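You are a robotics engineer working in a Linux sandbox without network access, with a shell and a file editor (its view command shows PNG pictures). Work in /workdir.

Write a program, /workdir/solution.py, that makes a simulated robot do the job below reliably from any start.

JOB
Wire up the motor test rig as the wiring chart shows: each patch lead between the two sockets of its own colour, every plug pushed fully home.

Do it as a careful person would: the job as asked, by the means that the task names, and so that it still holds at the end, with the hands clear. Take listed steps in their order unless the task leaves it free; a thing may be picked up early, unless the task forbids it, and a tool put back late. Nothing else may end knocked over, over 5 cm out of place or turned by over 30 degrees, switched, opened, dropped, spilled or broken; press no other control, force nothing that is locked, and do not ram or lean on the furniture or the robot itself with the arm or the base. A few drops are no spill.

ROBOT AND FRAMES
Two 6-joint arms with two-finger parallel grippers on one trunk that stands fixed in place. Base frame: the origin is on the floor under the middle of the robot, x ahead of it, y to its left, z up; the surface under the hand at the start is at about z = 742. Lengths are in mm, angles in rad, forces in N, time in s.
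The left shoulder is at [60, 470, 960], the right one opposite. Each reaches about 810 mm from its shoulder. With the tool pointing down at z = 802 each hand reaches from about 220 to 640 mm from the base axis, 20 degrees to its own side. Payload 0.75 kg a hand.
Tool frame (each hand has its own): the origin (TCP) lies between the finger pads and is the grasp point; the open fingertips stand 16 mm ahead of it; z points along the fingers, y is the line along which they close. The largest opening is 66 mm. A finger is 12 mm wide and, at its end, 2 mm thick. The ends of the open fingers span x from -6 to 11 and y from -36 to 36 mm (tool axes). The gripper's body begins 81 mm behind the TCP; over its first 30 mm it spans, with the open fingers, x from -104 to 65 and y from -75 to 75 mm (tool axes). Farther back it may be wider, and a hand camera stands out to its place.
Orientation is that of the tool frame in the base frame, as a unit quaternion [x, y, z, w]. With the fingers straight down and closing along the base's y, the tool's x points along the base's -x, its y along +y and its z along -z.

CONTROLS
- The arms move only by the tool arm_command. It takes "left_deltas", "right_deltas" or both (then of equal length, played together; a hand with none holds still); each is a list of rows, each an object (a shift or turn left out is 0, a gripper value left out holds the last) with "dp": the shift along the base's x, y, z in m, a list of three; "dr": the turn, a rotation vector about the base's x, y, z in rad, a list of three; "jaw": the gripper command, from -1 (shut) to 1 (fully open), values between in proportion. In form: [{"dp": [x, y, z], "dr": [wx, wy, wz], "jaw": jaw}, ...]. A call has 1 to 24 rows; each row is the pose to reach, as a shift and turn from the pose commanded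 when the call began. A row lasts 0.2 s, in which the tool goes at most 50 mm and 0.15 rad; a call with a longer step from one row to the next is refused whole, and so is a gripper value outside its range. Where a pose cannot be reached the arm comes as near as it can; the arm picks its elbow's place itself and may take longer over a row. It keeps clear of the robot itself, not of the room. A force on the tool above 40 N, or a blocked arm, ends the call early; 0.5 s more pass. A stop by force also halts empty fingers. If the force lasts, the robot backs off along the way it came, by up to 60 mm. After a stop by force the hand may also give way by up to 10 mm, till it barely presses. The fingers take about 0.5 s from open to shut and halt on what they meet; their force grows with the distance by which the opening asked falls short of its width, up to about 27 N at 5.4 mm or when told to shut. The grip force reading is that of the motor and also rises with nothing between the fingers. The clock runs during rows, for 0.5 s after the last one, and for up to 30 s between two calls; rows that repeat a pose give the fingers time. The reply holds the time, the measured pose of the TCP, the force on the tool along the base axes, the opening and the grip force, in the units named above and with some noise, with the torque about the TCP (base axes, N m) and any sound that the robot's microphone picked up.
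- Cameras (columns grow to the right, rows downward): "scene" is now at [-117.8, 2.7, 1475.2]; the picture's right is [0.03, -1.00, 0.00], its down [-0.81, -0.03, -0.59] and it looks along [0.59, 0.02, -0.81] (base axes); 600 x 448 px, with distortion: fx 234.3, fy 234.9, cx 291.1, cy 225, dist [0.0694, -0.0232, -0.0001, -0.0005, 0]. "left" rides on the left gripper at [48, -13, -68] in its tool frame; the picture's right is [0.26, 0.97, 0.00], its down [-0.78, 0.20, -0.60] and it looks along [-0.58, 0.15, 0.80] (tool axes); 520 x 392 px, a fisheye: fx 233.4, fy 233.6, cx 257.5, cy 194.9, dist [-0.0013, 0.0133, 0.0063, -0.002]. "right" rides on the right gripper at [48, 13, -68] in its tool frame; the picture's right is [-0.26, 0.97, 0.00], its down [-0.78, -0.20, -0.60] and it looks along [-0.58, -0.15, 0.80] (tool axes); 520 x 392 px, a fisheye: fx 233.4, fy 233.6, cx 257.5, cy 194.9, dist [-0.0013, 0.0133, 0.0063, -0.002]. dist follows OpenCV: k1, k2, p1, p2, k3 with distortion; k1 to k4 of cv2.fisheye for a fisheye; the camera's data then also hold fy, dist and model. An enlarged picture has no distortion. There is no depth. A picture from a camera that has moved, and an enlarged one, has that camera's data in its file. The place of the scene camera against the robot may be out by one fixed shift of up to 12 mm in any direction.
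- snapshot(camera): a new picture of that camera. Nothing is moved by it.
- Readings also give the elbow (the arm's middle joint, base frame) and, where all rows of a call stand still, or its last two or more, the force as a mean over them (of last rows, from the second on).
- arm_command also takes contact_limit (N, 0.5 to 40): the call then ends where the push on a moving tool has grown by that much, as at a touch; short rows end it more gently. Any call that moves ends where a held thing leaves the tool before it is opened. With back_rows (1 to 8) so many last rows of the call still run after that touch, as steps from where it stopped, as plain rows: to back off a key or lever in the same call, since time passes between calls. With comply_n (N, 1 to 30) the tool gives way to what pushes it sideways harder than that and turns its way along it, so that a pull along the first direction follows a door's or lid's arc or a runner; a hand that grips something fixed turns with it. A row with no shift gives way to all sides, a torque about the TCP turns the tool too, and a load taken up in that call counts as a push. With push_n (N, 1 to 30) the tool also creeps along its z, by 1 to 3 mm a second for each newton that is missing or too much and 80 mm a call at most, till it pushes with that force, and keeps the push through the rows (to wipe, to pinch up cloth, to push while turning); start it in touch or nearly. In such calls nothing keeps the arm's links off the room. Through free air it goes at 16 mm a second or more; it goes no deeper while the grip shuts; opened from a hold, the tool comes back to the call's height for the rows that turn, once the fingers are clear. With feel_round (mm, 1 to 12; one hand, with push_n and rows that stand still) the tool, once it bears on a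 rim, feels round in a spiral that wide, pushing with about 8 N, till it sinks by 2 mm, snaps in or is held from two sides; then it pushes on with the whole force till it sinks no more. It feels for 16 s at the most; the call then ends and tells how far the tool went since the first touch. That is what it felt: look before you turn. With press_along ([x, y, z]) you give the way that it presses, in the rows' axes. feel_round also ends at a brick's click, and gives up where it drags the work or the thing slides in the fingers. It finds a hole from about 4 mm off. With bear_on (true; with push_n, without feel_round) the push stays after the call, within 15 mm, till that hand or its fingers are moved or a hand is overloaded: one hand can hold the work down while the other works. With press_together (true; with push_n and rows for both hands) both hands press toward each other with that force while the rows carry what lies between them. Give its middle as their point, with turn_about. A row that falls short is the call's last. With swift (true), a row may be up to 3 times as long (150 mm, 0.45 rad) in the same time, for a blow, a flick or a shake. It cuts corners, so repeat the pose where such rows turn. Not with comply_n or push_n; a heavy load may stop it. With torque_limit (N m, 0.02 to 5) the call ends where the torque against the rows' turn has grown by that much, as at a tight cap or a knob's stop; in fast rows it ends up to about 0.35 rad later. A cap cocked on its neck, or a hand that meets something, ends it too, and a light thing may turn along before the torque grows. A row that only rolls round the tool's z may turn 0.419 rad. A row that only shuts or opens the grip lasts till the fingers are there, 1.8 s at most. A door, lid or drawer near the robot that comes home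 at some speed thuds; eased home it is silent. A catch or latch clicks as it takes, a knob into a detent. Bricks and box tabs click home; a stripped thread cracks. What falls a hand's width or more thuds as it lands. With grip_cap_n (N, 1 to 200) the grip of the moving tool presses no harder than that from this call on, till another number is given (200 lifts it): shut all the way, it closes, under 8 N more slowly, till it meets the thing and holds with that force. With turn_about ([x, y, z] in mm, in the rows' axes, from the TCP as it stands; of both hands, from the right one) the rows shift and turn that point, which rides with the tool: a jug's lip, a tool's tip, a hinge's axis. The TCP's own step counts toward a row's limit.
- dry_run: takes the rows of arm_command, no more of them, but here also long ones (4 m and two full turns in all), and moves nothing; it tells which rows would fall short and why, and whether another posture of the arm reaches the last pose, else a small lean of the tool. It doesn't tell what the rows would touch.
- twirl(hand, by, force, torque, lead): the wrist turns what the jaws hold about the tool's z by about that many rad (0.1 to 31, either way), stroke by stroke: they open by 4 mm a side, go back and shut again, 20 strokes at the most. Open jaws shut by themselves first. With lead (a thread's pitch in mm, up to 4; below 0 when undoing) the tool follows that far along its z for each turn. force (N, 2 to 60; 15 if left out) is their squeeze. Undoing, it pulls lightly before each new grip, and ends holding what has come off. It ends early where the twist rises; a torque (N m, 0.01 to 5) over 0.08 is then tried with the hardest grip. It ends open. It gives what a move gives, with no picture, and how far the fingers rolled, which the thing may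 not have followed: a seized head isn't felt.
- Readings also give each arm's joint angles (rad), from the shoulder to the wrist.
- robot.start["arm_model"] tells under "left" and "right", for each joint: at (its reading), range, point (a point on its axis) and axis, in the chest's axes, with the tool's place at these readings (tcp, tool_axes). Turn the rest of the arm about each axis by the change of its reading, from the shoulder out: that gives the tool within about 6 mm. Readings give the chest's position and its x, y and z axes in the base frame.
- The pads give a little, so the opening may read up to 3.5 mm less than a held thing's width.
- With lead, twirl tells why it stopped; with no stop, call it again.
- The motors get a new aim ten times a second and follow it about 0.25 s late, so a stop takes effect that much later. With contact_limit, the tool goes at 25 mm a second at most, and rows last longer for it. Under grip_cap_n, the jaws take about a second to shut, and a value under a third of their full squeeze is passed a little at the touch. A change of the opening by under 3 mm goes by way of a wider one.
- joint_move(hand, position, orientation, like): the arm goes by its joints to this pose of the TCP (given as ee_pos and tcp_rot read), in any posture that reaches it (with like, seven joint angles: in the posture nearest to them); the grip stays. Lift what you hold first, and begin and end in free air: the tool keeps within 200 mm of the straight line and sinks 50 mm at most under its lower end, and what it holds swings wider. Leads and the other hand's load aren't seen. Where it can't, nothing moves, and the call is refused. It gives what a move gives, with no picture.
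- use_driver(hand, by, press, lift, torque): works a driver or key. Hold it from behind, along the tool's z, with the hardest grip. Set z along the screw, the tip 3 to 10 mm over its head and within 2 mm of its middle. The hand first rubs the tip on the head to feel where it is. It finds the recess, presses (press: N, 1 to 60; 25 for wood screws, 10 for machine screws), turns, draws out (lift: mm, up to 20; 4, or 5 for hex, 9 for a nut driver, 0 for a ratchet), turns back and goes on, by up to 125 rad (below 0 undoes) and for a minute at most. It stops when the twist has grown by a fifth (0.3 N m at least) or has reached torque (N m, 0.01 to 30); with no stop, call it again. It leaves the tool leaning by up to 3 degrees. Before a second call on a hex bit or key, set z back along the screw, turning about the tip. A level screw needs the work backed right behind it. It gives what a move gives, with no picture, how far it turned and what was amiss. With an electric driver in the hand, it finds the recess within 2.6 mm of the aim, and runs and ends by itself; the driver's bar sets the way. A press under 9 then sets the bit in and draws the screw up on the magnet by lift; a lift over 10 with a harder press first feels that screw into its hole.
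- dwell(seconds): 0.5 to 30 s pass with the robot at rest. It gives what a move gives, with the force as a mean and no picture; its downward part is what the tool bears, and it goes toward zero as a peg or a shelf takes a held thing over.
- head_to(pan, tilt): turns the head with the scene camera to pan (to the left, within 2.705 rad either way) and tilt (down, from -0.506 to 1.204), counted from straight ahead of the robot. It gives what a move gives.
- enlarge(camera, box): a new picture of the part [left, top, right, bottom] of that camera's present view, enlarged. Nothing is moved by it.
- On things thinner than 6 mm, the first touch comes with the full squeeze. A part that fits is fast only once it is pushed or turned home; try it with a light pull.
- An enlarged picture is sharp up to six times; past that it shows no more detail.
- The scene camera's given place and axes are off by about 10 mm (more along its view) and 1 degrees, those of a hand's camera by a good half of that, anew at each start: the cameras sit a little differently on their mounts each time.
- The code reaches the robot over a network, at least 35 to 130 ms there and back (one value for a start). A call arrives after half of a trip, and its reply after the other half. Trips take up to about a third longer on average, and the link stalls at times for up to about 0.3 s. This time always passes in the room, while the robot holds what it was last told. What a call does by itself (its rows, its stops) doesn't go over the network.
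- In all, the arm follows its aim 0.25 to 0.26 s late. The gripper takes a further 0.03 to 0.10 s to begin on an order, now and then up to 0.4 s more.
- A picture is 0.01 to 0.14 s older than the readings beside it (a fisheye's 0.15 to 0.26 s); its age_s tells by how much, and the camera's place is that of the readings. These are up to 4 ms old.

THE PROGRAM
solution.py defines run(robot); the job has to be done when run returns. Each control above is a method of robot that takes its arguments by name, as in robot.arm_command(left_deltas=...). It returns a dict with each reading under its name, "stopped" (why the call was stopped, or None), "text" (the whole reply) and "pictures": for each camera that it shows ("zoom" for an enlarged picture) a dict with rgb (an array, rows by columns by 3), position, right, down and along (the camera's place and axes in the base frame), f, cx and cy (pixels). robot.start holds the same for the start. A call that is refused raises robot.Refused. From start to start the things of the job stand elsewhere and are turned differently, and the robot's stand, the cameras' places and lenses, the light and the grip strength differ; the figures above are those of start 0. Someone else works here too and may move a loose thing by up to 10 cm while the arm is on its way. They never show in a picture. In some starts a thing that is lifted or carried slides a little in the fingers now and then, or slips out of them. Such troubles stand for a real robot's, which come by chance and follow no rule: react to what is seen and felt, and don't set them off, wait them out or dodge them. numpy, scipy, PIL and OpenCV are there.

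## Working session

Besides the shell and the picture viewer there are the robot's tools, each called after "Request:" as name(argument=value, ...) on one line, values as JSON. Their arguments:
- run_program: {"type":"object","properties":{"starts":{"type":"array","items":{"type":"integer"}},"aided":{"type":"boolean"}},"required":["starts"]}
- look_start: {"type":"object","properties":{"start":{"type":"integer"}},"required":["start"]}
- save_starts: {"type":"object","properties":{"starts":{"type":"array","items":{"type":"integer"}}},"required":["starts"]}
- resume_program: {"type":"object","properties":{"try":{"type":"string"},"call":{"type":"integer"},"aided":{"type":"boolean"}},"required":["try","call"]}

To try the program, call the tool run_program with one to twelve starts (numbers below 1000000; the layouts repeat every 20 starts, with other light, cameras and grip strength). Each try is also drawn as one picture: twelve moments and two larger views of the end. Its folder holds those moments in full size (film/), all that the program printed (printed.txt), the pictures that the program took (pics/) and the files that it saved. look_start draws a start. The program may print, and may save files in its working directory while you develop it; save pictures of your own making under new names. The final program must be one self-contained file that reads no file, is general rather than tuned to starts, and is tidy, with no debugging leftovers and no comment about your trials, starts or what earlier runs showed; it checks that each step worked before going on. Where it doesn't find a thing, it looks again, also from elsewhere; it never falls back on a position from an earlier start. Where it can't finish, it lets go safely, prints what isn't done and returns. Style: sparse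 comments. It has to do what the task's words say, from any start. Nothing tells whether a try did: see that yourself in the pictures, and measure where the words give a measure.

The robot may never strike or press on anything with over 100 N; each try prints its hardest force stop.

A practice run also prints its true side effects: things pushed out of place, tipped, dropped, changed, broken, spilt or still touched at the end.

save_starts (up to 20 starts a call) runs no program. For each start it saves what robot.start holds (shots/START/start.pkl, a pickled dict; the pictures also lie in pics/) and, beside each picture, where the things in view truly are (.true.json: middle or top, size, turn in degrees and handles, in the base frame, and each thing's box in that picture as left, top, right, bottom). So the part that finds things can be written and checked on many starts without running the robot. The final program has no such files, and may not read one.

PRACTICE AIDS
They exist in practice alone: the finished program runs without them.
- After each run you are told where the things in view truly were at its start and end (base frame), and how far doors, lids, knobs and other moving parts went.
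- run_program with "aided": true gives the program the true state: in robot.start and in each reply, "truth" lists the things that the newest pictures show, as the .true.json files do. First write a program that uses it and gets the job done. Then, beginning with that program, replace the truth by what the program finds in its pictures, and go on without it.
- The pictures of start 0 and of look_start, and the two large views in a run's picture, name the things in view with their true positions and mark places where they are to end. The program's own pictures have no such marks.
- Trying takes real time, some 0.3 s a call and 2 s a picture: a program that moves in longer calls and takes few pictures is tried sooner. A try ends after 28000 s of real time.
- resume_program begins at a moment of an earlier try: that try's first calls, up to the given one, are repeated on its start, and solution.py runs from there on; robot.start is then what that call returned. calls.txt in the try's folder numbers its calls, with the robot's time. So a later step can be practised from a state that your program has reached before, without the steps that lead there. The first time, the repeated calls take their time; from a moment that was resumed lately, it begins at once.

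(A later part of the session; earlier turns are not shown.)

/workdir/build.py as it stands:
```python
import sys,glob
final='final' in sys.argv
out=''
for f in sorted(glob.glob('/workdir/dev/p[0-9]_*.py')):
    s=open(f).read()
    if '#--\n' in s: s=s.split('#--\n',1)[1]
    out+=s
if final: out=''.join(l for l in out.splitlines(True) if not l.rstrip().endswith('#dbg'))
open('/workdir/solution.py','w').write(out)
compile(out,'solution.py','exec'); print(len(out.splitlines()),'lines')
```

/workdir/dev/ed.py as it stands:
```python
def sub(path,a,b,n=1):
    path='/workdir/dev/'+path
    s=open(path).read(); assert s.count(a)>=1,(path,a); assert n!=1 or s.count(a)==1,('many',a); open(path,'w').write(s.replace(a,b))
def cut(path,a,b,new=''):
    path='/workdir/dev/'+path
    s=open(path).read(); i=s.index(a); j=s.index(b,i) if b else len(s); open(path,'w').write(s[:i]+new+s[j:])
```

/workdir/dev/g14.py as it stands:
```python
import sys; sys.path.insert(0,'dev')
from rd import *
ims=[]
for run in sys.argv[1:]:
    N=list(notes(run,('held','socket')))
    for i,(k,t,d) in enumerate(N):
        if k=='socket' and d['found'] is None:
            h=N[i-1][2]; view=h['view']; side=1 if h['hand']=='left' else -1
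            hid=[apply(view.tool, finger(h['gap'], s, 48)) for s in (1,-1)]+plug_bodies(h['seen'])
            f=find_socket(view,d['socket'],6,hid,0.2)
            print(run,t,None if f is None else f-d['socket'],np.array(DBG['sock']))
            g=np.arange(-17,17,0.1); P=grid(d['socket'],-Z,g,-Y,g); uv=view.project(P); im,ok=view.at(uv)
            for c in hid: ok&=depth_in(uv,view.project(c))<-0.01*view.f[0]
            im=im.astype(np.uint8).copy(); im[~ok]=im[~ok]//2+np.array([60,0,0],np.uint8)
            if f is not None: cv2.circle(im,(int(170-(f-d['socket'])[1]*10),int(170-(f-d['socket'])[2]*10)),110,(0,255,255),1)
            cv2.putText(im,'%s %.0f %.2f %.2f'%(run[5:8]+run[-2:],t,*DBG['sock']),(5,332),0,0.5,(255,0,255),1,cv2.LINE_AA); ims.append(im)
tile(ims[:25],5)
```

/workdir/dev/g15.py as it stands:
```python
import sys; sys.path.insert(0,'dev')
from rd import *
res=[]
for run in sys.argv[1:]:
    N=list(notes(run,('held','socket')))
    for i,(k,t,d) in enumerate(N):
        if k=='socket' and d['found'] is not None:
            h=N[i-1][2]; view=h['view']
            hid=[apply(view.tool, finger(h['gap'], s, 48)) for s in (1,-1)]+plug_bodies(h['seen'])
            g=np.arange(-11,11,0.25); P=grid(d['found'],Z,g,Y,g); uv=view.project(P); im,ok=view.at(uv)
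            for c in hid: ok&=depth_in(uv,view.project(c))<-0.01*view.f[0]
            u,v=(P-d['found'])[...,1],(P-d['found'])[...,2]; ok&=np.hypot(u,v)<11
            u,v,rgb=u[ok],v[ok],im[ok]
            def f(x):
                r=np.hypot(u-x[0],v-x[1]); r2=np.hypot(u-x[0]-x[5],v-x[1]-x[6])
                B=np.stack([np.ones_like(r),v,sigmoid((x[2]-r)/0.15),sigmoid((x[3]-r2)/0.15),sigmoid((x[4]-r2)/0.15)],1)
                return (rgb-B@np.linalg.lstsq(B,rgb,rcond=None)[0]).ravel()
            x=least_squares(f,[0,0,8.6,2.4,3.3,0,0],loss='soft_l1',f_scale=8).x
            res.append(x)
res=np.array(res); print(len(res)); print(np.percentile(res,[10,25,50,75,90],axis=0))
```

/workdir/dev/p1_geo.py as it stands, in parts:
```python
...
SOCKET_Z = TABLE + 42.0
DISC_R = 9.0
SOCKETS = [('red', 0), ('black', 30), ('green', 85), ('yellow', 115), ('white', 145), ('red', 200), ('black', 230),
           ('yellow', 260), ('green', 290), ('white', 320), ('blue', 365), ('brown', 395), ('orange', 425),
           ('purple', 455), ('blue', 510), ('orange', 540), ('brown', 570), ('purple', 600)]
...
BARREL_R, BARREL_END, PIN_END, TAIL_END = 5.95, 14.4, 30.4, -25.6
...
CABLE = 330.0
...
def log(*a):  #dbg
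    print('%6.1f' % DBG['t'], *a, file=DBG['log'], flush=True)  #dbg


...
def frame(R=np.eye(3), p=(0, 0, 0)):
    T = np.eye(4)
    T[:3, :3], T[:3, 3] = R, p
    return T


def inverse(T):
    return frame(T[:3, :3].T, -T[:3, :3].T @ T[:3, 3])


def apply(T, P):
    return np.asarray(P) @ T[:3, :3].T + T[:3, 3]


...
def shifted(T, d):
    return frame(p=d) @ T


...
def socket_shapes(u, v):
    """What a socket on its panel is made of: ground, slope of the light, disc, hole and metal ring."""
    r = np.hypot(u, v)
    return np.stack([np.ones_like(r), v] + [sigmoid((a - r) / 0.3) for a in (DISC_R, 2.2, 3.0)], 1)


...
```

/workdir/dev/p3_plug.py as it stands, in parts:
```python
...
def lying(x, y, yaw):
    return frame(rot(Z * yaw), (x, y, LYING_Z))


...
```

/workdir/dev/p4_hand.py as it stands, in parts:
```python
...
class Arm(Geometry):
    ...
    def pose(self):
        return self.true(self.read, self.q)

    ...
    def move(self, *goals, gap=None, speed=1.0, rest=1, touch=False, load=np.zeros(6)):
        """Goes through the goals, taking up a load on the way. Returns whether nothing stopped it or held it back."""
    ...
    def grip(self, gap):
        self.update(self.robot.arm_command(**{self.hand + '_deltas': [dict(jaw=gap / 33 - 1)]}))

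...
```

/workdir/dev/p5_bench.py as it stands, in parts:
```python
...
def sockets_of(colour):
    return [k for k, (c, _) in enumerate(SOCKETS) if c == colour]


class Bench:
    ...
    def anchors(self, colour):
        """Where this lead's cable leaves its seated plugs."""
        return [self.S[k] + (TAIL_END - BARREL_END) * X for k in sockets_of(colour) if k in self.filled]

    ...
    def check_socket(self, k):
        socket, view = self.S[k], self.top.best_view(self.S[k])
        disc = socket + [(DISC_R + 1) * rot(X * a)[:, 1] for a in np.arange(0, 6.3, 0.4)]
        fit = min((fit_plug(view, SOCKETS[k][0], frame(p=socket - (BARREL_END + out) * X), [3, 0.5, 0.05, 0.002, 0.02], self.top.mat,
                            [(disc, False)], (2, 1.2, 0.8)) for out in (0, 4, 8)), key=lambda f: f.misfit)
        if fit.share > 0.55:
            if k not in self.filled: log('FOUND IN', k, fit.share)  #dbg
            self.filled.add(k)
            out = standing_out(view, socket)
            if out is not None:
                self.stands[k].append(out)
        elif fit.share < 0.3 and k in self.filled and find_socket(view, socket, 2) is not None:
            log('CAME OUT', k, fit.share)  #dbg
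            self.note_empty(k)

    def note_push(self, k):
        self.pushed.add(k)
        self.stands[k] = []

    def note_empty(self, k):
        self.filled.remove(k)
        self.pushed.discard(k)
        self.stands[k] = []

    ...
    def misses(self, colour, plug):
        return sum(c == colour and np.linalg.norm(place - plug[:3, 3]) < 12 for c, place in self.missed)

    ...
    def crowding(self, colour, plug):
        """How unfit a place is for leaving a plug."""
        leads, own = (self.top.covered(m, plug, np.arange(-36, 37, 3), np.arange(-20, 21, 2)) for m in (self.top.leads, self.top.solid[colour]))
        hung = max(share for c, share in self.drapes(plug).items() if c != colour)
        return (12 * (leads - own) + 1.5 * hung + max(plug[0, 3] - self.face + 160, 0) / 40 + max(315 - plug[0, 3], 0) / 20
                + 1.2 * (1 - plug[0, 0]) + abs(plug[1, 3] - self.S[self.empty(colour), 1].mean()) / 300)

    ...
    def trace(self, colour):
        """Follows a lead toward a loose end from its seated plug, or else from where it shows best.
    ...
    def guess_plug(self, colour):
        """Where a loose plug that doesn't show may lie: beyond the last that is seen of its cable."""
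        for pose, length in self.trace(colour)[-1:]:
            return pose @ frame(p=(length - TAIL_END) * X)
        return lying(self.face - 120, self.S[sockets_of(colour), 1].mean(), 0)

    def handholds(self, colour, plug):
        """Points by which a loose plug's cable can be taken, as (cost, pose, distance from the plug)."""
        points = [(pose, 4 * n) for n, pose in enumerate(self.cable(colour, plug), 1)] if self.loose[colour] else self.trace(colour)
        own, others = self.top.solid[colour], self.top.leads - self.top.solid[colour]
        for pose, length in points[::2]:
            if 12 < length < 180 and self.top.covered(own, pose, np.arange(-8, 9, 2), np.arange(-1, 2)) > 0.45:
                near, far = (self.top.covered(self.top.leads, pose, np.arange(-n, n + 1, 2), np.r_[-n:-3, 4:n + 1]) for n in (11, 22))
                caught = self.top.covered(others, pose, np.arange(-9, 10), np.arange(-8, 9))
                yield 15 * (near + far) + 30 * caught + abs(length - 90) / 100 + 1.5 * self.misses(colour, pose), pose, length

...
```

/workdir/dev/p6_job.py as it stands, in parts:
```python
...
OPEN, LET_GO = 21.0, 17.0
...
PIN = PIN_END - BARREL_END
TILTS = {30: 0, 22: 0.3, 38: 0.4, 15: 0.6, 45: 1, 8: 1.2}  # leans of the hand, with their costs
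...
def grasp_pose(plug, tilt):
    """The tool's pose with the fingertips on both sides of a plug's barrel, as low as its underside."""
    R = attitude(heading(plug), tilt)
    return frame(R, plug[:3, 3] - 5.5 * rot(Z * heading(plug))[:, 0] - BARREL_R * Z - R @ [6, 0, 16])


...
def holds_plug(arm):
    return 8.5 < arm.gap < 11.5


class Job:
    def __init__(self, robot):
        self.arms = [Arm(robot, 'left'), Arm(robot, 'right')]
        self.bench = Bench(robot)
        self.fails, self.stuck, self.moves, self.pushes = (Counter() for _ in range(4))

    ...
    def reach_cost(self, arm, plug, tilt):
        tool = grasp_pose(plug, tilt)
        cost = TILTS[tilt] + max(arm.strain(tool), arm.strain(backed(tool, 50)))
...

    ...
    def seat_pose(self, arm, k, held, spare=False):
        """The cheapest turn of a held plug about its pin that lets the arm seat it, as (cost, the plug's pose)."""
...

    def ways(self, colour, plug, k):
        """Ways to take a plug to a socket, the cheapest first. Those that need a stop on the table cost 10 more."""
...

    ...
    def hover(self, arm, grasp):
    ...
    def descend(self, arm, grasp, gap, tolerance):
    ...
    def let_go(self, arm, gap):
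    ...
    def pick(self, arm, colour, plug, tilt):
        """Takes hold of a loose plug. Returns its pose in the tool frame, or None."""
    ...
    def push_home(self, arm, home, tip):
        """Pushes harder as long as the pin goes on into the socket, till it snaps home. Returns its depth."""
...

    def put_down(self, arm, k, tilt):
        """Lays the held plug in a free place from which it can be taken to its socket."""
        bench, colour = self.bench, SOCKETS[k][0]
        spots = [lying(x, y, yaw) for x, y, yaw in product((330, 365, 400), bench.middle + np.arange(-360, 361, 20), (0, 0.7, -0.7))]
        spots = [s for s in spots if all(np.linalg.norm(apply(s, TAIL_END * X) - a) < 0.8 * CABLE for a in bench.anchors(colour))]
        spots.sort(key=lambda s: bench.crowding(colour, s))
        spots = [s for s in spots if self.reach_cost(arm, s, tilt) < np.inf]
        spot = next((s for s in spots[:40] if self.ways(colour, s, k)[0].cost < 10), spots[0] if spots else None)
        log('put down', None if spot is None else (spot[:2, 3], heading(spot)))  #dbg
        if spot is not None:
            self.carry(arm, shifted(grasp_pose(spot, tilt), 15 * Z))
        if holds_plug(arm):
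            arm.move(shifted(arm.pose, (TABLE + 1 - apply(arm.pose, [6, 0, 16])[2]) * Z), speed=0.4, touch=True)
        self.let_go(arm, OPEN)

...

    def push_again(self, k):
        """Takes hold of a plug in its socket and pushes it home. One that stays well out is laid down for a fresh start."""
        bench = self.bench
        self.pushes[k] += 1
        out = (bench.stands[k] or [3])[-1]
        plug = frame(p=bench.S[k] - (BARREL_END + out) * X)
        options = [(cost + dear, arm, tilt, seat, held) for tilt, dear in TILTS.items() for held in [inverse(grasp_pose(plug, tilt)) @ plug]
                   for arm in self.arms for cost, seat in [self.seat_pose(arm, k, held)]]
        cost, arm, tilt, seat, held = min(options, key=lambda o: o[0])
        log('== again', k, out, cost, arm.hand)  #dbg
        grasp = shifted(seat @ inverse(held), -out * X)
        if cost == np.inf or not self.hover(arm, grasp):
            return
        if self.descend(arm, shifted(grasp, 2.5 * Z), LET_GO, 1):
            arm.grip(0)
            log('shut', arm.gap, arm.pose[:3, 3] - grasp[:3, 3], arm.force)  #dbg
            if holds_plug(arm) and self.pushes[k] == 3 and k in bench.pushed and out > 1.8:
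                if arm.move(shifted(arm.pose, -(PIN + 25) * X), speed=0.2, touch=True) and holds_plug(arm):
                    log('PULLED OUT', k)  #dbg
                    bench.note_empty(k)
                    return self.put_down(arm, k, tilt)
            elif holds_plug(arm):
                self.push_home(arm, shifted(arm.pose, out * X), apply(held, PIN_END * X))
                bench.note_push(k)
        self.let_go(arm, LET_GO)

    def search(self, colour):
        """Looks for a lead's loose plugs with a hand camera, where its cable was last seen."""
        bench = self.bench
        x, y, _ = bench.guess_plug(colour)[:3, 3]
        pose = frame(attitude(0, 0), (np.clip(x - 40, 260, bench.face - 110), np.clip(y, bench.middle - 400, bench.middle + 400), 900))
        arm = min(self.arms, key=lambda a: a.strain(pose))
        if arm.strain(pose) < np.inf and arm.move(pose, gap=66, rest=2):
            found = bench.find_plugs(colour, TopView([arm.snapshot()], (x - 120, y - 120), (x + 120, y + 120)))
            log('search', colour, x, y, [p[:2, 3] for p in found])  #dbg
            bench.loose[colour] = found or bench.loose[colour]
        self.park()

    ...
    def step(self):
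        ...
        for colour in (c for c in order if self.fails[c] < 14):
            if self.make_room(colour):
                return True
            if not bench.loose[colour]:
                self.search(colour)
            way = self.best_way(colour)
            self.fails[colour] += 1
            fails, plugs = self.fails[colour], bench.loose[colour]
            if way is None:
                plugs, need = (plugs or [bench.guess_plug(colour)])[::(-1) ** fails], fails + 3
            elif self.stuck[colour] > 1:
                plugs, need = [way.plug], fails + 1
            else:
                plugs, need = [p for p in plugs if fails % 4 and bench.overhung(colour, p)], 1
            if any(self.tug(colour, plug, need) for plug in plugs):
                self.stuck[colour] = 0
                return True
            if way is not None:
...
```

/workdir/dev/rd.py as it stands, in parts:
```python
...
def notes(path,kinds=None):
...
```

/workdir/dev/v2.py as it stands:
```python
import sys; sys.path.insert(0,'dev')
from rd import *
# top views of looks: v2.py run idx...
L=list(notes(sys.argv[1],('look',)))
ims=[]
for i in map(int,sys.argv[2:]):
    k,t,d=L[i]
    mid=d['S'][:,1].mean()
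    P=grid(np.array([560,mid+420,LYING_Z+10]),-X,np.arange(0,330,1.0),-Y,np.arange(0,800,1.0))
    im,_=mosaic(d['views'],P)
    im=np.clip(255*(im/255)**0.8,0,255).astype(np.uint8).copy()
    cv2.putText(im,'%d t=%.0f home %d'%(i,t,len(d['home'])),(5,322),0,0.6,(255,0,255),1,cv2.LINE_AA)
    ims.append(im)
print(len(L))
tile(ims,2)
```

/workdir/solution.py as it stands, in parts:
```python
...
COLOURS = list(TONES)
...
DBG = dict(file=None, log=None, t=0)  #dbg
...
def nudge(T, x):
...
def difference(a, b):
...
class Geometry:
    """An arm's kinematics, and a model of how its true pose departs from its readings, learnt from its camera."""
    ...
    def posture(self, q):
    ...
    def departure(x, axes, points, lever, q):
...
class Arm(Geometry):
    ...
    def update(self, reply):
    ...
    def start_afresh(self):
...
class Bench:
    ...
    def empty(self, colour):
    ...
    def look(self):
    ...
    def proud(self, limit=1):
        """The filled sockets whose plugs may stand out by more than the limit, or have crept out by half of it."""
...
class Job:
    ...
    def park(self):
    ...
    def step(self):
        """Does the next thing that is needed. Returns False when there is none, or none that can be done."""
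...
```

View /workdir/view/b.png

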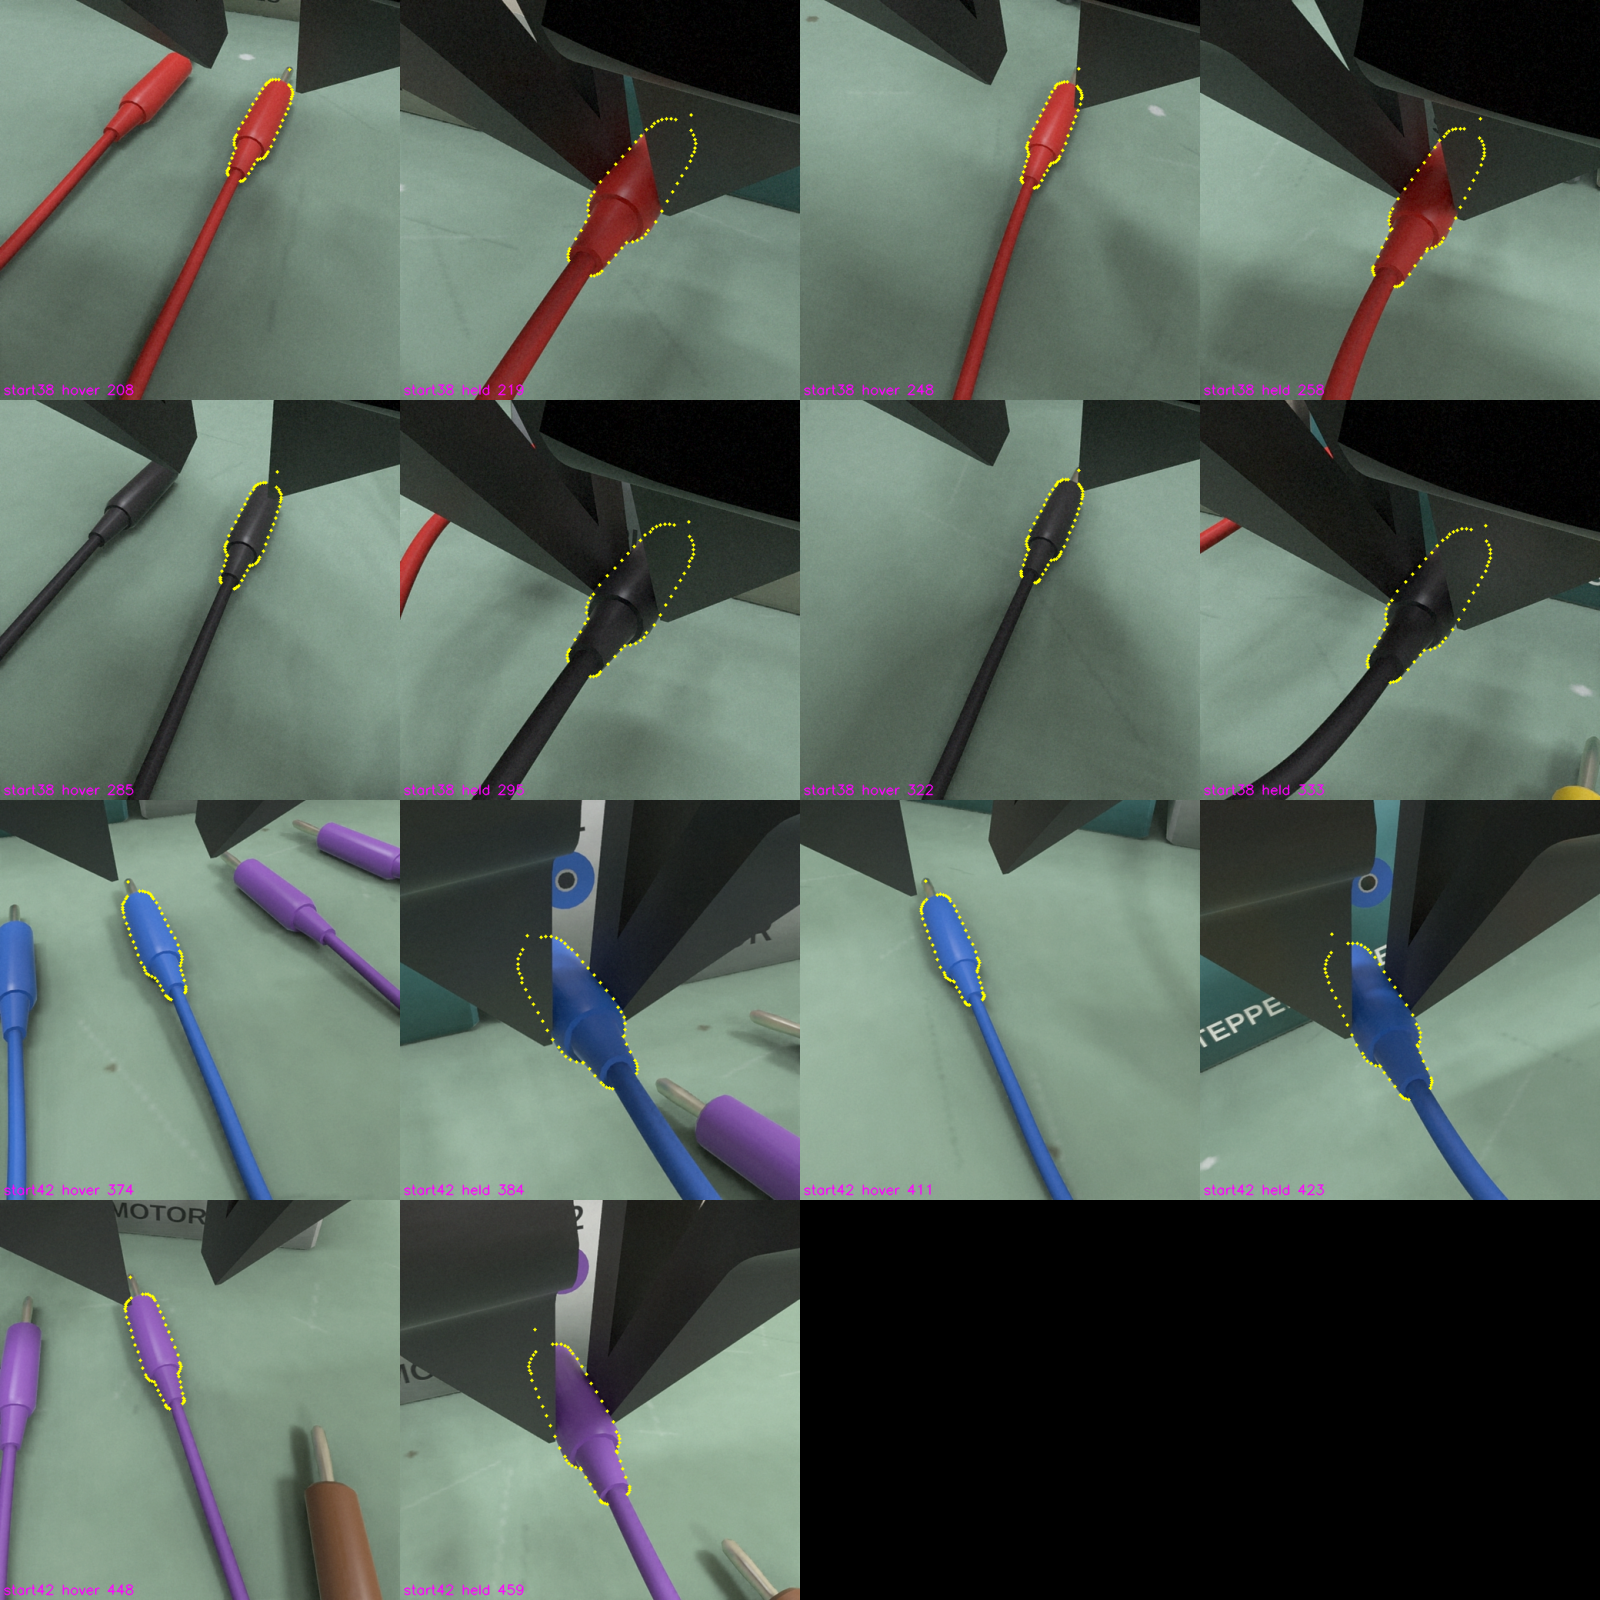

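```bash
cd /workdir && grep -l "PULLED OUT" runs/*/log.txt; python3 - <<'EOF'
import sys; sys.path.insert(0,'dev')
from ed import *
sub('p1_geo.py','DISC_R = 9.0','DISC_R = 8.5')
sub('p1_geo.py','for a in (DISC_R, 2.2, 3.0)]','for a in (DISC_R, 2.45, 3.25)]')
sub('p5_bench.py','(DISC_R + 1) * rot','(DISC_R + 1.5) * rot')
sub('p5_bench.py','''        own, others = self.top.solid[colour], self.top.leads - self.top.solid[colour]
''','''        own, others = self.top.solid[colour], self.top.leads - self.top.solid[colour]
        hanging = [pose[:3, 3] for pose, _ in self.trace(colour)[:28]] if self.anchors(colour) else []
''')
sub('p5_bench.py','''                yield 15 * (near + far) + 30 * caught + abs(length - 90) / 100 + 1.5 * self.misses(colour, pose), pose, length''',
'''                aloft = any(np.linalg.norm(pose[:3, 3] - point) < 9 for point in hanging)
                yield 15 * (near + far) + 30 * caught + 3 * aloft + abs(length - 90) / 100 + 1.5 * self.misses(colour, pose), pose, length''')
cut('p6_job.py','    def put_down(','        log(\'put down\'','''    def put_down(self, arm, k, tilt, tangle=None):
        """Lays the held plug in a free place from which it can be taken to its socket, or else far from a tangle."""
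        bench, colour = self.bench, SOCKETS[k][0]
        spots = [lying(x, y, yaw) for x, y, yaw in product((330, 365, 400), bench.middle + np.arange(-400, 401, 20), (0, 0.7, -0.7))]
        spots = [s for s in spots if all(np.linalg.norm(apply(s, TAIL_END * X) - a) < 0.8 * CABLE for a in bench.anchors(colour))]
        spots.sort(key=lambda s: bench.crowding(colour, s) + (0 if tangle is None else abs(np.linalg.norm(s[:3, 3] - tangle) - 540) / 20))
        spots = [s for s in spots if self.reach_cost(arm, s, tilt) < np.inf]
        spot = next((s for s in spots[:40] if tangle is None and self.ways(colour, s, k)[0].cost < 10), spots[0] if spots else None)
''')
cut('p6_job.py','    def push_again(','    def search(','''    def take_seated(self, k, out):
        """Takes hold of a plug in its socket. Returns the arm, its lean and the plug's pose in the tool frame, or None."""
        plug = frame(p=self.bench.S[k] - (BARREL_END + out) * X)
        options = [(cost + dear, arm, tilt, seat, held) for tilt, dear in TILTS.items() for held in [inverse(grasp_pose(plug, tilt)) @ plug]
                   for arm in self.arms for cost, seat in [self.seat_pose(arm, k, held)]]
        cost, arm, tilt, seat, held = min(options, key=lambda o: o[0])
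        log('== again', k, out, cost, arm.hand)  #dbg
        grasp = shifted(seat @ inverse(held), -out * X)
        if cost < np.inf and self.hover(arm, grasp):
            if self.descend(arm, shifted(grasp, 2.5 * Z), LET_GO, 1):
                arm.grip(0)
                log('shut', arm.gap, arm.pose[:3, 3] - grasp[:3, 3], arm.force)  #dbg
                if holds_plug(arm):
                    return arm, tilt, held
            self.let_go(arm, LET_GO)
        return None

    def unplug(self, k, out, tangle=None):
        arm, tilt, _ = self.take_seated(k, out) or [None] * 3
        if arm is None:
            return
        if arm.move(shifted(arm.pose, -(PIN + 25) * X), speed=0.2, touch=True) and holds_plug(arm):
            log('PULLED OUT', k)  #dbg
            self.bench.note_empty(k)
            self.put_down(arm, k, tilt, tangle)
        else:
            self.bench.pushed.discard(k)
            self.let_go(arm, LET_GO)

    def push_again(self, k):
        """Pushes a plug in its socket home. One that stays well out is laid down for a fresh start."""
        self.pushes[k] += 1
        out = (self.bench.stands[k] or [3])[-1]
        if self.pushes[k] == 3 and k in self.bench.pushed and out > 1.8:
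            return self.unplug(k, out)
        arm, _, held = self.take_seated(k, out) or [None] * 3
        if arm is not None:
            self.push_home(arm, shifted(arm.pose, out * X), apply(held, PIN_END * X))
            self.bench.note_push(k)
            self.let_go(arm, LET_GO)

    def haul(self, colour, way):
        """Draws a whole lead out of a tangle by one plug, away from the other."""
        bench = self.bench
        self.hauls[colour] += 1
        log('== haul', colour)  #dbg
        seated = [k for k in sockets_of(colour) if k in bench.filled]
        other = next((p for p in bench.loose[colour] if seated or p is not way.plug), bench.guess_plug(colour))
        if seated:
            self.unplug(seated[0], 0, other[:3, 3])
        elif self.pick(way.arm, colour, way.plug, way.tilt) is not None:
            self.put_down(way.arm, way.k, way.tilt, other[:3, 3])

''')
sub('p6_job.py','self.fails, self.stuck, self.moves, self.pushes = (Counter() for _ in range(4))','self.fails, self.stuck, self.moves, self.pushes, self.hauls = (Counter() for _ in range(5))')
sub('p6_job.py','''            if way is None:
                plugs, need =''','''            if fails > 8 and self.hauls[colour] < 3 and (way or bench.anchors(colour)):
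                self.haul(colour, way)
                self.fails[colour], self.stuck[colour] = 4, 0
                return True
            if way is None:
                plugs, need =''')
EOF
python3 dev/g14.py runs/01[678]_* | awk '{print $(NF-1),$NF}' | sort | tr '\n' ' '; python3 dev/g15.py runs/018_start4[01]
```

```text
0. ] 0. ] 0. ] 0. ] 0. ] 0. ] 0. ] 0. ] 0.4 ] 0.6 ] [0 0] [0 0] [0.19 0.17] [0.27 0.22] [0.33 0.12] [0.38 0.34] [0.41 0.26] [0.52 0.27] [0.59 0.19] [0.6 0.46] [0.61 0.45] [0.62 0.34] [0.64 0.47] [0.67 0.41] [0.7 0.12] [0.74 0.26] [0.76 0.38] [0.79 0.29] [0.86 0.35] [0.86 0.38] [0.86 0.47] [0.87 0.39] [0.87 0.39] [0.88 0.37] [0.88 0.41] [0.88 0.53] [0.89 0.35] [0.89 0.41] [0.89 0.43] [0.89 0.45] [0.89 0.46] [0.89 0.47] [0.89 0.55] [0.9 0.43] [0.9 0.44] [0.9 0.46] [0.9 0.52] [0.91 0.44] [0.91 0.44] [0.91 0.48] [0.91 0.51] [0.91 0.51] [0.92 0.52] [0.92 0.55] [0.93 0.54] [0.93 0.56] [0.93 0.57] [0.93 0.58] 31
[[-0.24 -0.1   8.44  2.46  3.07 -0.11 -0.11]
 [-0.19  0.04  8.48  2.47  3.1  -0.08 -0.08]
 [-0.02  0.11  8.5   2.51  3.16 -0.03 -0.06]
 [ 0.06  0.17  8.54  2.54  3.24  0.01 -0.04]
 [ 0.15  0.24  8.56  2.57  3.3   0.04  0.03]]
```

```bash
cd /workdir && python3 - <<'EOF'
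import sys; sys.path.insert(0,'dev')
from ed import *
sub('p6_job.py','if fails > 8 and self.hauls','if fails > 10 and self.hauls')
EOF
tail -5 runs/018_start48/calls.txt | cut -c1-200; grep -n "" runs/018_start48/calls.txt | awk '/ 91[0-9]\.| 77[0-1]\./' | cut -c1-140 | head -20; ls runs/018_start48 shots | head -50; python3 - <<'EOF'
import pickle
s=pickle.load(open('shots/0/start.pkl','rb')); print(s.keys()); print({k:(type(v)) for k,v in s['pictures']['left'].items()})
EOF
```

```text
572 925.6 s enlarge
573 925.7 s enlarge
574 926.9 s enlarge
575 927.0 s enlarge
576 927.1 s enlarge
452:452 770.4 s arm_command
453:453 770.5 s enlarge
454:454 770.6 s enlarge
455:455 770.6 s enlarge
542:542 910.8 s arm_command
543:543 913.6 s arm_command
544:544 913.7 s enlarge
545:545 913.7 s enlarge
546:546 913.8 s enlarge
547:547 915.0 s enlarge
548:548 915.0 s enlarge
549:549 915.1 s enlarge
550:550 916.2 s enlarge
551:551 916.3 s enlarge
552:552 916.4 s enlarge
553:553 917.5 s enlarge
554:554 917.6 s enlarge
555:555 917.7 s enlarge
556:556 918.9 s enlarge
557:557 918.9 s enlarge
runs/018_start48:
calls.txt
film
film.png
log.txt
notes.pkl
pics
printed.txt
solution.py

shots:
0
1
10
11
12
13
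14
15
16
17
18
19
2
3
4
5
6
7
8
9
dict_keys(['stopped', 'text', 'clock', 'left_ee_pos', 'left_tcp_rot', 'left_wrist_force', 'left_ft_torque', 'left_finger_gap', 'left_gripper_force', 'left_joint angles', 'left_elbow', 'right_ee_pos', 'right_tcp_rot', 'right_wrist_force', 'right_ft_torque', 'right_finger_gap', 'right_gripper_force', 'right_joint angles', 'right_elbow', 'chest position', 'chest axes', 'head pan, tilt', 'pictures', 'arm_model'])
{'position': <class 'numpy.ndarray'>, 'right': <class 'numpy.ndarray'>, 'down': <class 'numpy.ndarray'>, 'along': <class 'numpy.ndarray'>, 'f': <class 'float'>, 'cx': <class 'float'>, 'cy': <class 'float'>, 'fy': <class 'float'>, 'dist': <class 'numpy.ndarray'>, 'model': <class 'str'>, 'age_s': <class 'float'>, 'rgb': <class 'numpy.ndarray'>}
```

Request:
save_starts(starts=[48])

```text
shots/48: start.pkl, pics/000_scene.true.json, pics/000_right.true.json, pics/000_left.true.json
```

```bash
cd /workdir && cat > dev/resume.py <<'EOF'
import sys,base64,subprocess,zlib; sys.path.insert(0,'dev')
from rd import *
# resume.py run time [extra code]: solution.py that carries on from the look at that time
run,t=sys.argv[1],float(sys.argv[2]); extra=sys.argv[3] if len(sys.argv)>3 else 'pass'
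start=pickle.load(open('shots/%s/start.pkl'%run.split('start')[1],'rb'))
N=list(notes('runs/'+run,('look','hover','held','drawn')))
d=min((n for n in N if n[0]=='look'),key=lambda n:abs(n[1]-t))[2]
xs={}
for hand in ('left','right'):
    g=Geometry(start,hand); V_=[n[2]['view'] for n in N if n[0]!='look' and n[2]['hand']==hand][-24:]
    def cost(y):
        x=y*g.SPREAD; e=[]
        for v in V_:
            e.append(difference(g.departure(x,*g.posture(v.q))@v.read,v.tool)*[1,1,1,150,150,150]/0.1)
        e.append(difference(nudge(g.mount,x[21:]),inverse(V_[-1].tool)@V_[-1].T)*[1,1,1,150,150,150]/0.01)
        return np.r_[np.concatenate(e),y]
    f=least_squares(cost,np.zeros(27)); xs[hand]=f.x*g.SPREAD; print(hand,np.abs(f.fun[:-27]).max()*0.1)
for p in start['pictures'].values(): p['rgb']=np.zeros_like(p['rgb'])
blob=base64.b64encode(zlib.compress(pickle.dumps(dict(start=start,S=d['S'],eye=d['views'][0].T,filled=d['home'],xs=xs)))).decode()
subprocess.run(['python3','build.py'])
open('solution.py','a').write('''

def run(robot):
    import base64, zlib
    DBG['file'], DBG['log'] = open('notes.pkl', 'wb'), open('log.txt', 'w')
    D = pickle.loads(zlib.decompress(base64.b64decode(%r)))
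    class Proxy:
        start = D['start']
        def __getattr__(self, name): return getattr(robot, name)
    job = Job(Proxy()); b = job.bench
    reply = robot.dwell(seconds=0.5)
    for arm in job.arms:
        arm.x = D['xs'][arm.hand]; arm.learn = lambda: None; arm.update(reply); arm.start_afresh(); arm.mat = np.array([120, 145, 125.])
    b.S, b.eye, b.filled, b.pushed = D['S'], D['eye'], set(D['filled']), set(D['filled'])
    b.face, b.middle = b.S[0, 0], b.S[:, 1].mean()
    b.look()
    %s
    t0 = DBG['t']
    for _ in range(60):
        if not job.step() or DBG['t'] > t0 + 600: break
        job.park(); b.look()
    print([c for c in COLOURS if b.empty(c)], b.proud())
'''%(blob,extra))
EOF
python3 dev/resume.py 018_start48 913.6
```

```text
1510 lines
left 0.4721477556748823
right 0.24579016125409225
```

Request:
resume_program(try="018_start48", call=543)

```text
start 48: the program ran to its end; ended at 1158 s after 199 calls; force stops 0; side effects: none; picture: runs/020_start48/film.png
truly, at the start (base frame, mm): red patch lead middle [259.0, 1.0, 745.0]; red plug middle [355.0, 57.0, 748.0], turned -73.0 degrees; red plug middle [372.0, 26.0, 751.0], turned -67.0 degrees; black patch lead middle [434.0, 214.0, 744.0]; black plug middle [512.0, 296.0, 748.0], turned -52.0 degrees; black plug middle [539.0, 263.0, 748.0], turned -52.0 degrees; yellow patch lead middle [334.0, -136.0, 745.0]; yellow plug middle [445.0, -101.0, 748.0], turned -85.0 degrees; yellow plug middle [446.0, -142.0, 748.0], turned -82.0 degrees; green patch lead middle [323.0, 122.0, 744.0]; green plug middle [431.0, 158.0, 748.0], turned -82.0 degrees; green plug middle [437.0, 117.0, 748.0], turned -82.0 degrees; white patch lead middle [339.0, 25.0, 745.0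]; white plug middle [451.0, 5.0, 748.0], turned -107.0 degrees; white plug middle [439.0, -27.0, 748.0], turned -112.0 degrees; blue patch lead middle [316.0, -286.0, 744.0]
truly, at the end (base frame, mm): red patch lead middle [420.0, 53.0, 764.0]; red plug middle [508.0, 170.0, 784.0], turned -89.0 degrees; red plug middle [508.0, -30.0, 784.0], turned -90.0 degrees; black patch lead middle [434.0, 26.0, 776.0]; black plug middle [508.0, 140.0, 784.0], turned -90.0 degrees; black plug middle [508.0, -60.0, 784.0], turned -91.0 degrees; yellow patch lead middle [435.0, -54.0, 777.0]; yellow plug middle [508.0, -90.0, 784.0], turned -90.0 degrees; yellow plug middle [508.0, 55.0, 784.0], turned 60.0 degrees; green patch lead middle [473.0, -42.0, 770.0]; green plug middle [508.0, -120.0, 784.0], turned -90.0 degrees; green plug middle [508.0, 85.0, 784.0], turned -90.0 degrees; white patch lead middle [429.0, -24.0, 766.0]; white plug middle [508.0, 25.0, 784.0], turned -90.0 degrees; white plug middle [508.0, -150.0, 784.0], turned -90.0 degrees; blue patch lead middle [404.0, -268.0, 762.0]
[] []
```

```bash
cd /workdir && grep -v "settle\|order\|stands" runs/020_start48/log.txt | cut -c1-190; python3 dev/v2.py runs/020_start48 0 11 12 13 14 15 16 -1 2>&1 | tail -1
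```

```text
 914.7 no tug orange 4
 914.7 no tug orange 5
 914.7 no tug orange 6
 914.7 no tug orange 7
 914.7 no tug orange 8
 914.7 no tug orange 9
 914.7 no tug orange 10
 914.7 no tug orange 11
 914.7 no tug orange 12
 914.7 no tug orange 13
 914.7 == haul orange
 914.7 == again 12 0 0.3 right
 938.9 down miss [ 2.06 -0.26  0.09] tip z 38.6 [-4.  -2.9  0.7]
 940.9 shut 9.9 [4.81 0.69 3.72] [-3.79 -1.22  0.68]
 949.0 == again 12 4.100000000000005 0.3 right
 958.9 down miss [ 0.19 -1.06 -1.62] tip z 36.9 [-4.9 -3.6  2.2]
 960.9 shut 9.9 [ 0.47 -0.01  1.29] [-4.85 -1.17  2.3 ]
 962.9   press 11 0 [15.73  0.23 -0.34] [ 0.03 -0.11  0.35] [-15.65  -1.94   0.74] 
 964.4   press 16 0 [15.93  0.46 -0.54] [-0.11 -0.12  0.43] [-27.31  -4.43   3.2 ] 
 966.0   press 21 0 [16.14  0.61 -0.34] [ 0.02 -0.12  0.34] [-25.6   -0.57  -1.  ] 
 967.6   press 26 0 [17.36  0.84  0.32] [-0.1  -0.34  0.44] [-27.51  -0.09  -5.35] 
 969.8   press 2 0 [17.96  0.7   0.87] [-0.15 -0.12  0.53] [-8.1 -1.6  1.3] 
 975.3 no tug orange 8
 975.3 no tug orange 9
 975.3 no tug orange 10
 975.3 no tug orange 11
 975.3 no tug orange 12
 975.3 no tug orange 13
 975.3 == haul orange
 975.3 == again 12 0 0.3 right
 993.8 down miss [-1.26 -1.46 -2.46] tip z 36.1 [-4.9 -1.8  2.6]
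 995.8 shut 9.9 [-1.98  0.1  -0.27] [-4.21 -0.57  0.44]
 998.3 PULLED OUT 12
 998.3 put down (array([ 330.  , -536.59]), np.float64(0.7))
1010.6 look orange 2 [1.56]
1010.6 no tug orange 1
1010.6 == way orange cost 1.3 [ 446.93 -280.54] 16 to 12 -254.0 right 15
1015.5 hover orange share 0.95 h 1.7 shift [-1.95  1.5   1.73] [-4.   13.78 -8.94] q [ 0.48  0.33  2.09 -0.07  0.47  0.3 ]
1015.5   room [12.75  0.    5.    5.  ]
1019.1 down miss [2.52 1.03 1.22] tip z 1.2 [-5.3 -2.   7.2]
1021.1 shut 10.3 [5.1  1.02 1.26] [-2.84 -1.55  2.72]
1022.1 drawn share 0.85 [-3.25 -0.17  3.24] [ 0.02 17.52  0.16] q [ 0.53  0.43  2.12 -0.3   0.36  0.74]
1022.1 overlaid 0.00
1022.1 no seat
1022.1 put down (array([ 330.  , -216.59]), np.float64(0.0))
1033.8 == way orange cost 1.7 [ 316.48 -210.86] -6 to 12 -254.0 right 22
1039.4 hover orange share 0.94 h 0.6 shift [ 2.13 -1.4   0.64] [0.1  0.92 0.28] q [ 1.06  0.24  2.29 -0.65  0.58  1.74]
1039.4   room [13.11  0.    5.    5.  ]
1044.2 down miss [1.74 3.17 1.58] tip z 1.6 [-3.3 -1.2 14.7]
1046.1 shut 10.0 [2.33 1.81 1.78] [-2.86 -1.46  8.51]
1047.1 drawn share 0.87 [-0.58 -0.25 -0.63] [-0.    1.68  0.28] q [ 1.07  0.38  2.29 -0.87  0.48  1.99]
1047.1 overlaid 0.00
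1051.0 held share 0.96 [ 0.03  0.13 -0.49] [ 0.   -3.21 -0.68] q [ 0.6   0.46  1.94 -0.51  0.45  1.07]
1051.0 socket [ 0.   -0.05  0.33] [0.96 0.9 ]
1055.3 entry [-4.23 -0.66  0.07]
1058.8   press 11 0 [10.33 -0.05  0.02] [ 0.3  -0.51  0.46] [-8.48  0.44 -4.03] 
1060.4   press 16 0 [16.91 -0.04  0.37] [ 0.42 -0.5   0.81] [-18.37  -1.63  -3.45] SNAP
1062.2   press 2 0 [16.81 -0.25  0.05] [-0.11  0.26  0.2 ] [-9.5 -2.4 -0.1] SNAP
1067.7 == tug orange 1 [ 414. -421.] [-120.   50.] right 30 plug [ 456. -440.] to [ 336. -389.]
1079.4 down miss [ 0.14 -0.23  0.86] tip z 0.9 [ 0.3 -3.3  9. ]
1081.4 tug grip 1.6 tip z 0.8
1089.2 tugged 1.3 [-119.62   50.36    6.64] [ 3.3 -0.8 -3.5]
1097.9 == way orange cost 2.6 [ 357.39 -445.21] -15 to 15 -369.0 right 8
1102.4 hover orange share 0.92 h -0.3 shift [ 2.   -2.   -0.29] [0.34 1.29 0.34] q [ 0.11  0.08  2.47 -0.05  0.47  0.45]
1102.4   room [19.92  0.    5.    5.  ]
1106.0 down miss [ 2.06 -0.37  0.4 ] tip z 0.3 [-4.9  0.4 12.5]
1107.9 shut 9.9 [ 4.22 -0.76  0.72] [-2.33  0.35  3.45]
1109.1 drawn share 0.88 [ 0.85 -0.04  0.19] [-0.    3.09 -0.23] q [ 0.13  0.22  2.54 -0.26  0.23  0.68]
1109.1 overlaid 0.00
1112.8 held share 0.96 [ 0.45 -0.15 -0.56] [ 0.   -1.03  0.05] q [ 0.27  0.41  1.99 -0.06  0.56  0.36]
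1112.8 socket [0.   0.33 0.38] [0.95 0.87]
1117.0 entry [-4.93 -0.03 -0.24]
1120.5   press 11 0 [ 8.54 -0.25  0.14] [ 0.18 -0.76  0.13] [-11.07  -0.89  -4.14] 
1122.1   press 16 0 [14.4  -0.43 -0.14] [ 0.39 -0.75 -0.11] [-21.26  -1.3   -1.5 ] 
1123.7   press 21 0 [17.75 -0.26 -0.53] [ 0.13 -0.76  0.08] [-30.36  -2.61  -1.44] SNAP
1125.7   press 2 0 [17.45 -0.26 -0.58] [0.06 0.04 0.28] [-8.5 -1.5  0.7] SNAP
1130.8 == again 13 0.700000000000002 0.4781429291745293 right
1141.3 down miss [-0.89 -0.21 -2.73] tip z 35.8 [-5.4 -2.   2.4]
1143.2 shut 10.0 [-0.64  0.19 -0.85] [-3.63 -0.95  1.99]
1145.2   press 11 0 [15.75  0.36 -0.41] [0.19 0.12 0.14] [-18.61  -2.94   2.39] 
1146.8   press 16 0 [15.88  0.26 -0.41] [0.2  0.12 0.03] [-21.28  -2.93   1.31] 
1148.4   press 21 0 [16.23  0.32 -0.13] [ 0.11 -0.11  0.02] [-25.16  -2.02  -1.77] 
1150.0   press 26 0 [16.28  0.62 -0.23] [-0.01  0.    0.57] [-30.59  -2.74  -1.45] 
1152.1   press 2 0 [15.92  0.01  0.2 ] [-0.07 -0.01 -0.25] [-2.8 -2.1 -3.7] 
25
```

View /workdir/view/b.png

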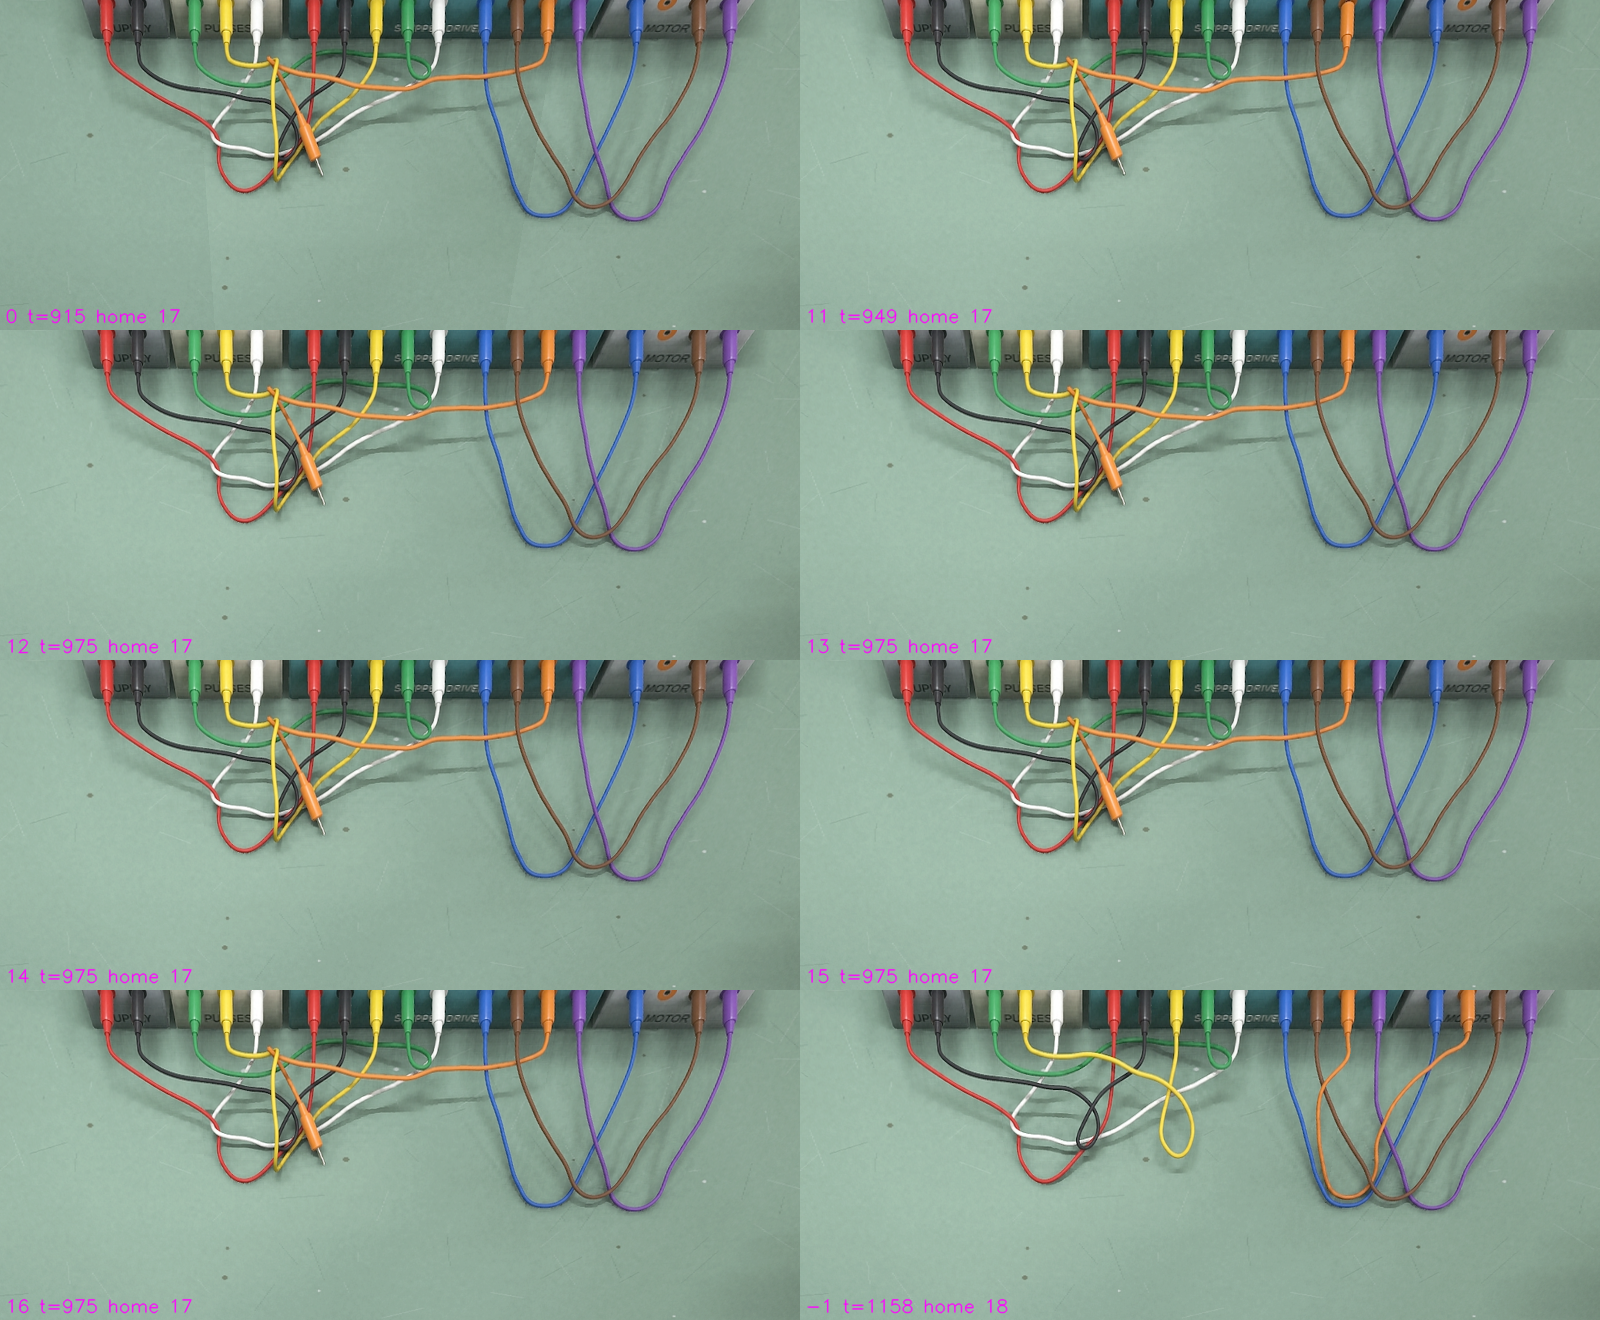

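```bash
cd /workdir && sed -e 's/mid+420/mid+300/' dev/v2.py > dev/v2r.py && python3 dev/v2r.py runs/020_start48 19 20 21 22 2>&1 | tail -1; grep stands runs/020_start48/log.txt | cut -c1-200 | tail -8
```

```text
25
 975.3 stands 0:0.3 1:0.6 2:0.4 3:0.3 4:0.2 5:0.5 6:0.4 7:0.5 8:0.3 9:0.5 10:0.2 11:0.2 12:0.2 13:0.1 14:0.1 16:0.2 17:0.1 proud []
 975.3 stands 0:0.3 1:0.6 2:0.4 3:0.2 4:0.2 5:0.6 6:0.4 7:0.5 8:0.3 9:0.5 10:0.3 11:0.2 12:0.2 13:0.1 14:0.2 16:0.2 17:0.1 proud []
1010.6 stands 0:0.3 1:0.6 2:0.4 3:0.6 4:0.4 5:0.6 6:0.3 7:0.6 8:0.1 9:0.4 10:0.3 11:0.2 13:0.3 14:0.2 16:0.5 17:0.1 proud []
1033.8 stands 0:0.3 1:0.6 2:0.4 3:0.6 4:0.3 5:0.4 6:0.4 7:0.6 8:0.1 9:0.4 10:0.3 11:0.3 13:1.2 14:0.2 16:0.1 17:0.1 proud [13]
1067.7 stands 0:0.3 1:0.6 2:0.4 3:0.5 4:0.4 5:0.5 6:0.4 7:0.6 8:0.1 9:0.4 10:0.1 11:0.4 12:-0.1 13:0.7 14:0.3 16:0.1 17:0.3 proud [13]
1097.9 stands 0:0.3 1:0.6 2:0.4 3:0.5 4:0.4 5:0.5 6:0.3 7:0.6 8:0.1 9:0.4 10:0.4 11:0.5 12:0.0 13:0.8 14:0.3 16:0.0 17:0.2 proud [13]
1130.8 stands 0:0.3 1:0.6 2:0.4 3:0.5 4:0.4 5:0.5 6:0.4 7:0.6 8:0.1 9:0.4 10:0.2 11:0.5 12:0.2 13:0.7 14:0.3 16:0.0 17:0.3 15:-0.2 proud [13]
1157.5 stands 0:0.3 1:0.6 2:0.4 3:0.5 4:0.3 5:0.4 6:0.4 7:0.6 8:0.1 9:0.4 10:0.1 11:0.6 12:0.2 13:0.1 14:0.2 16:0.0 17:0.3 15:-0.2 proud []
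```

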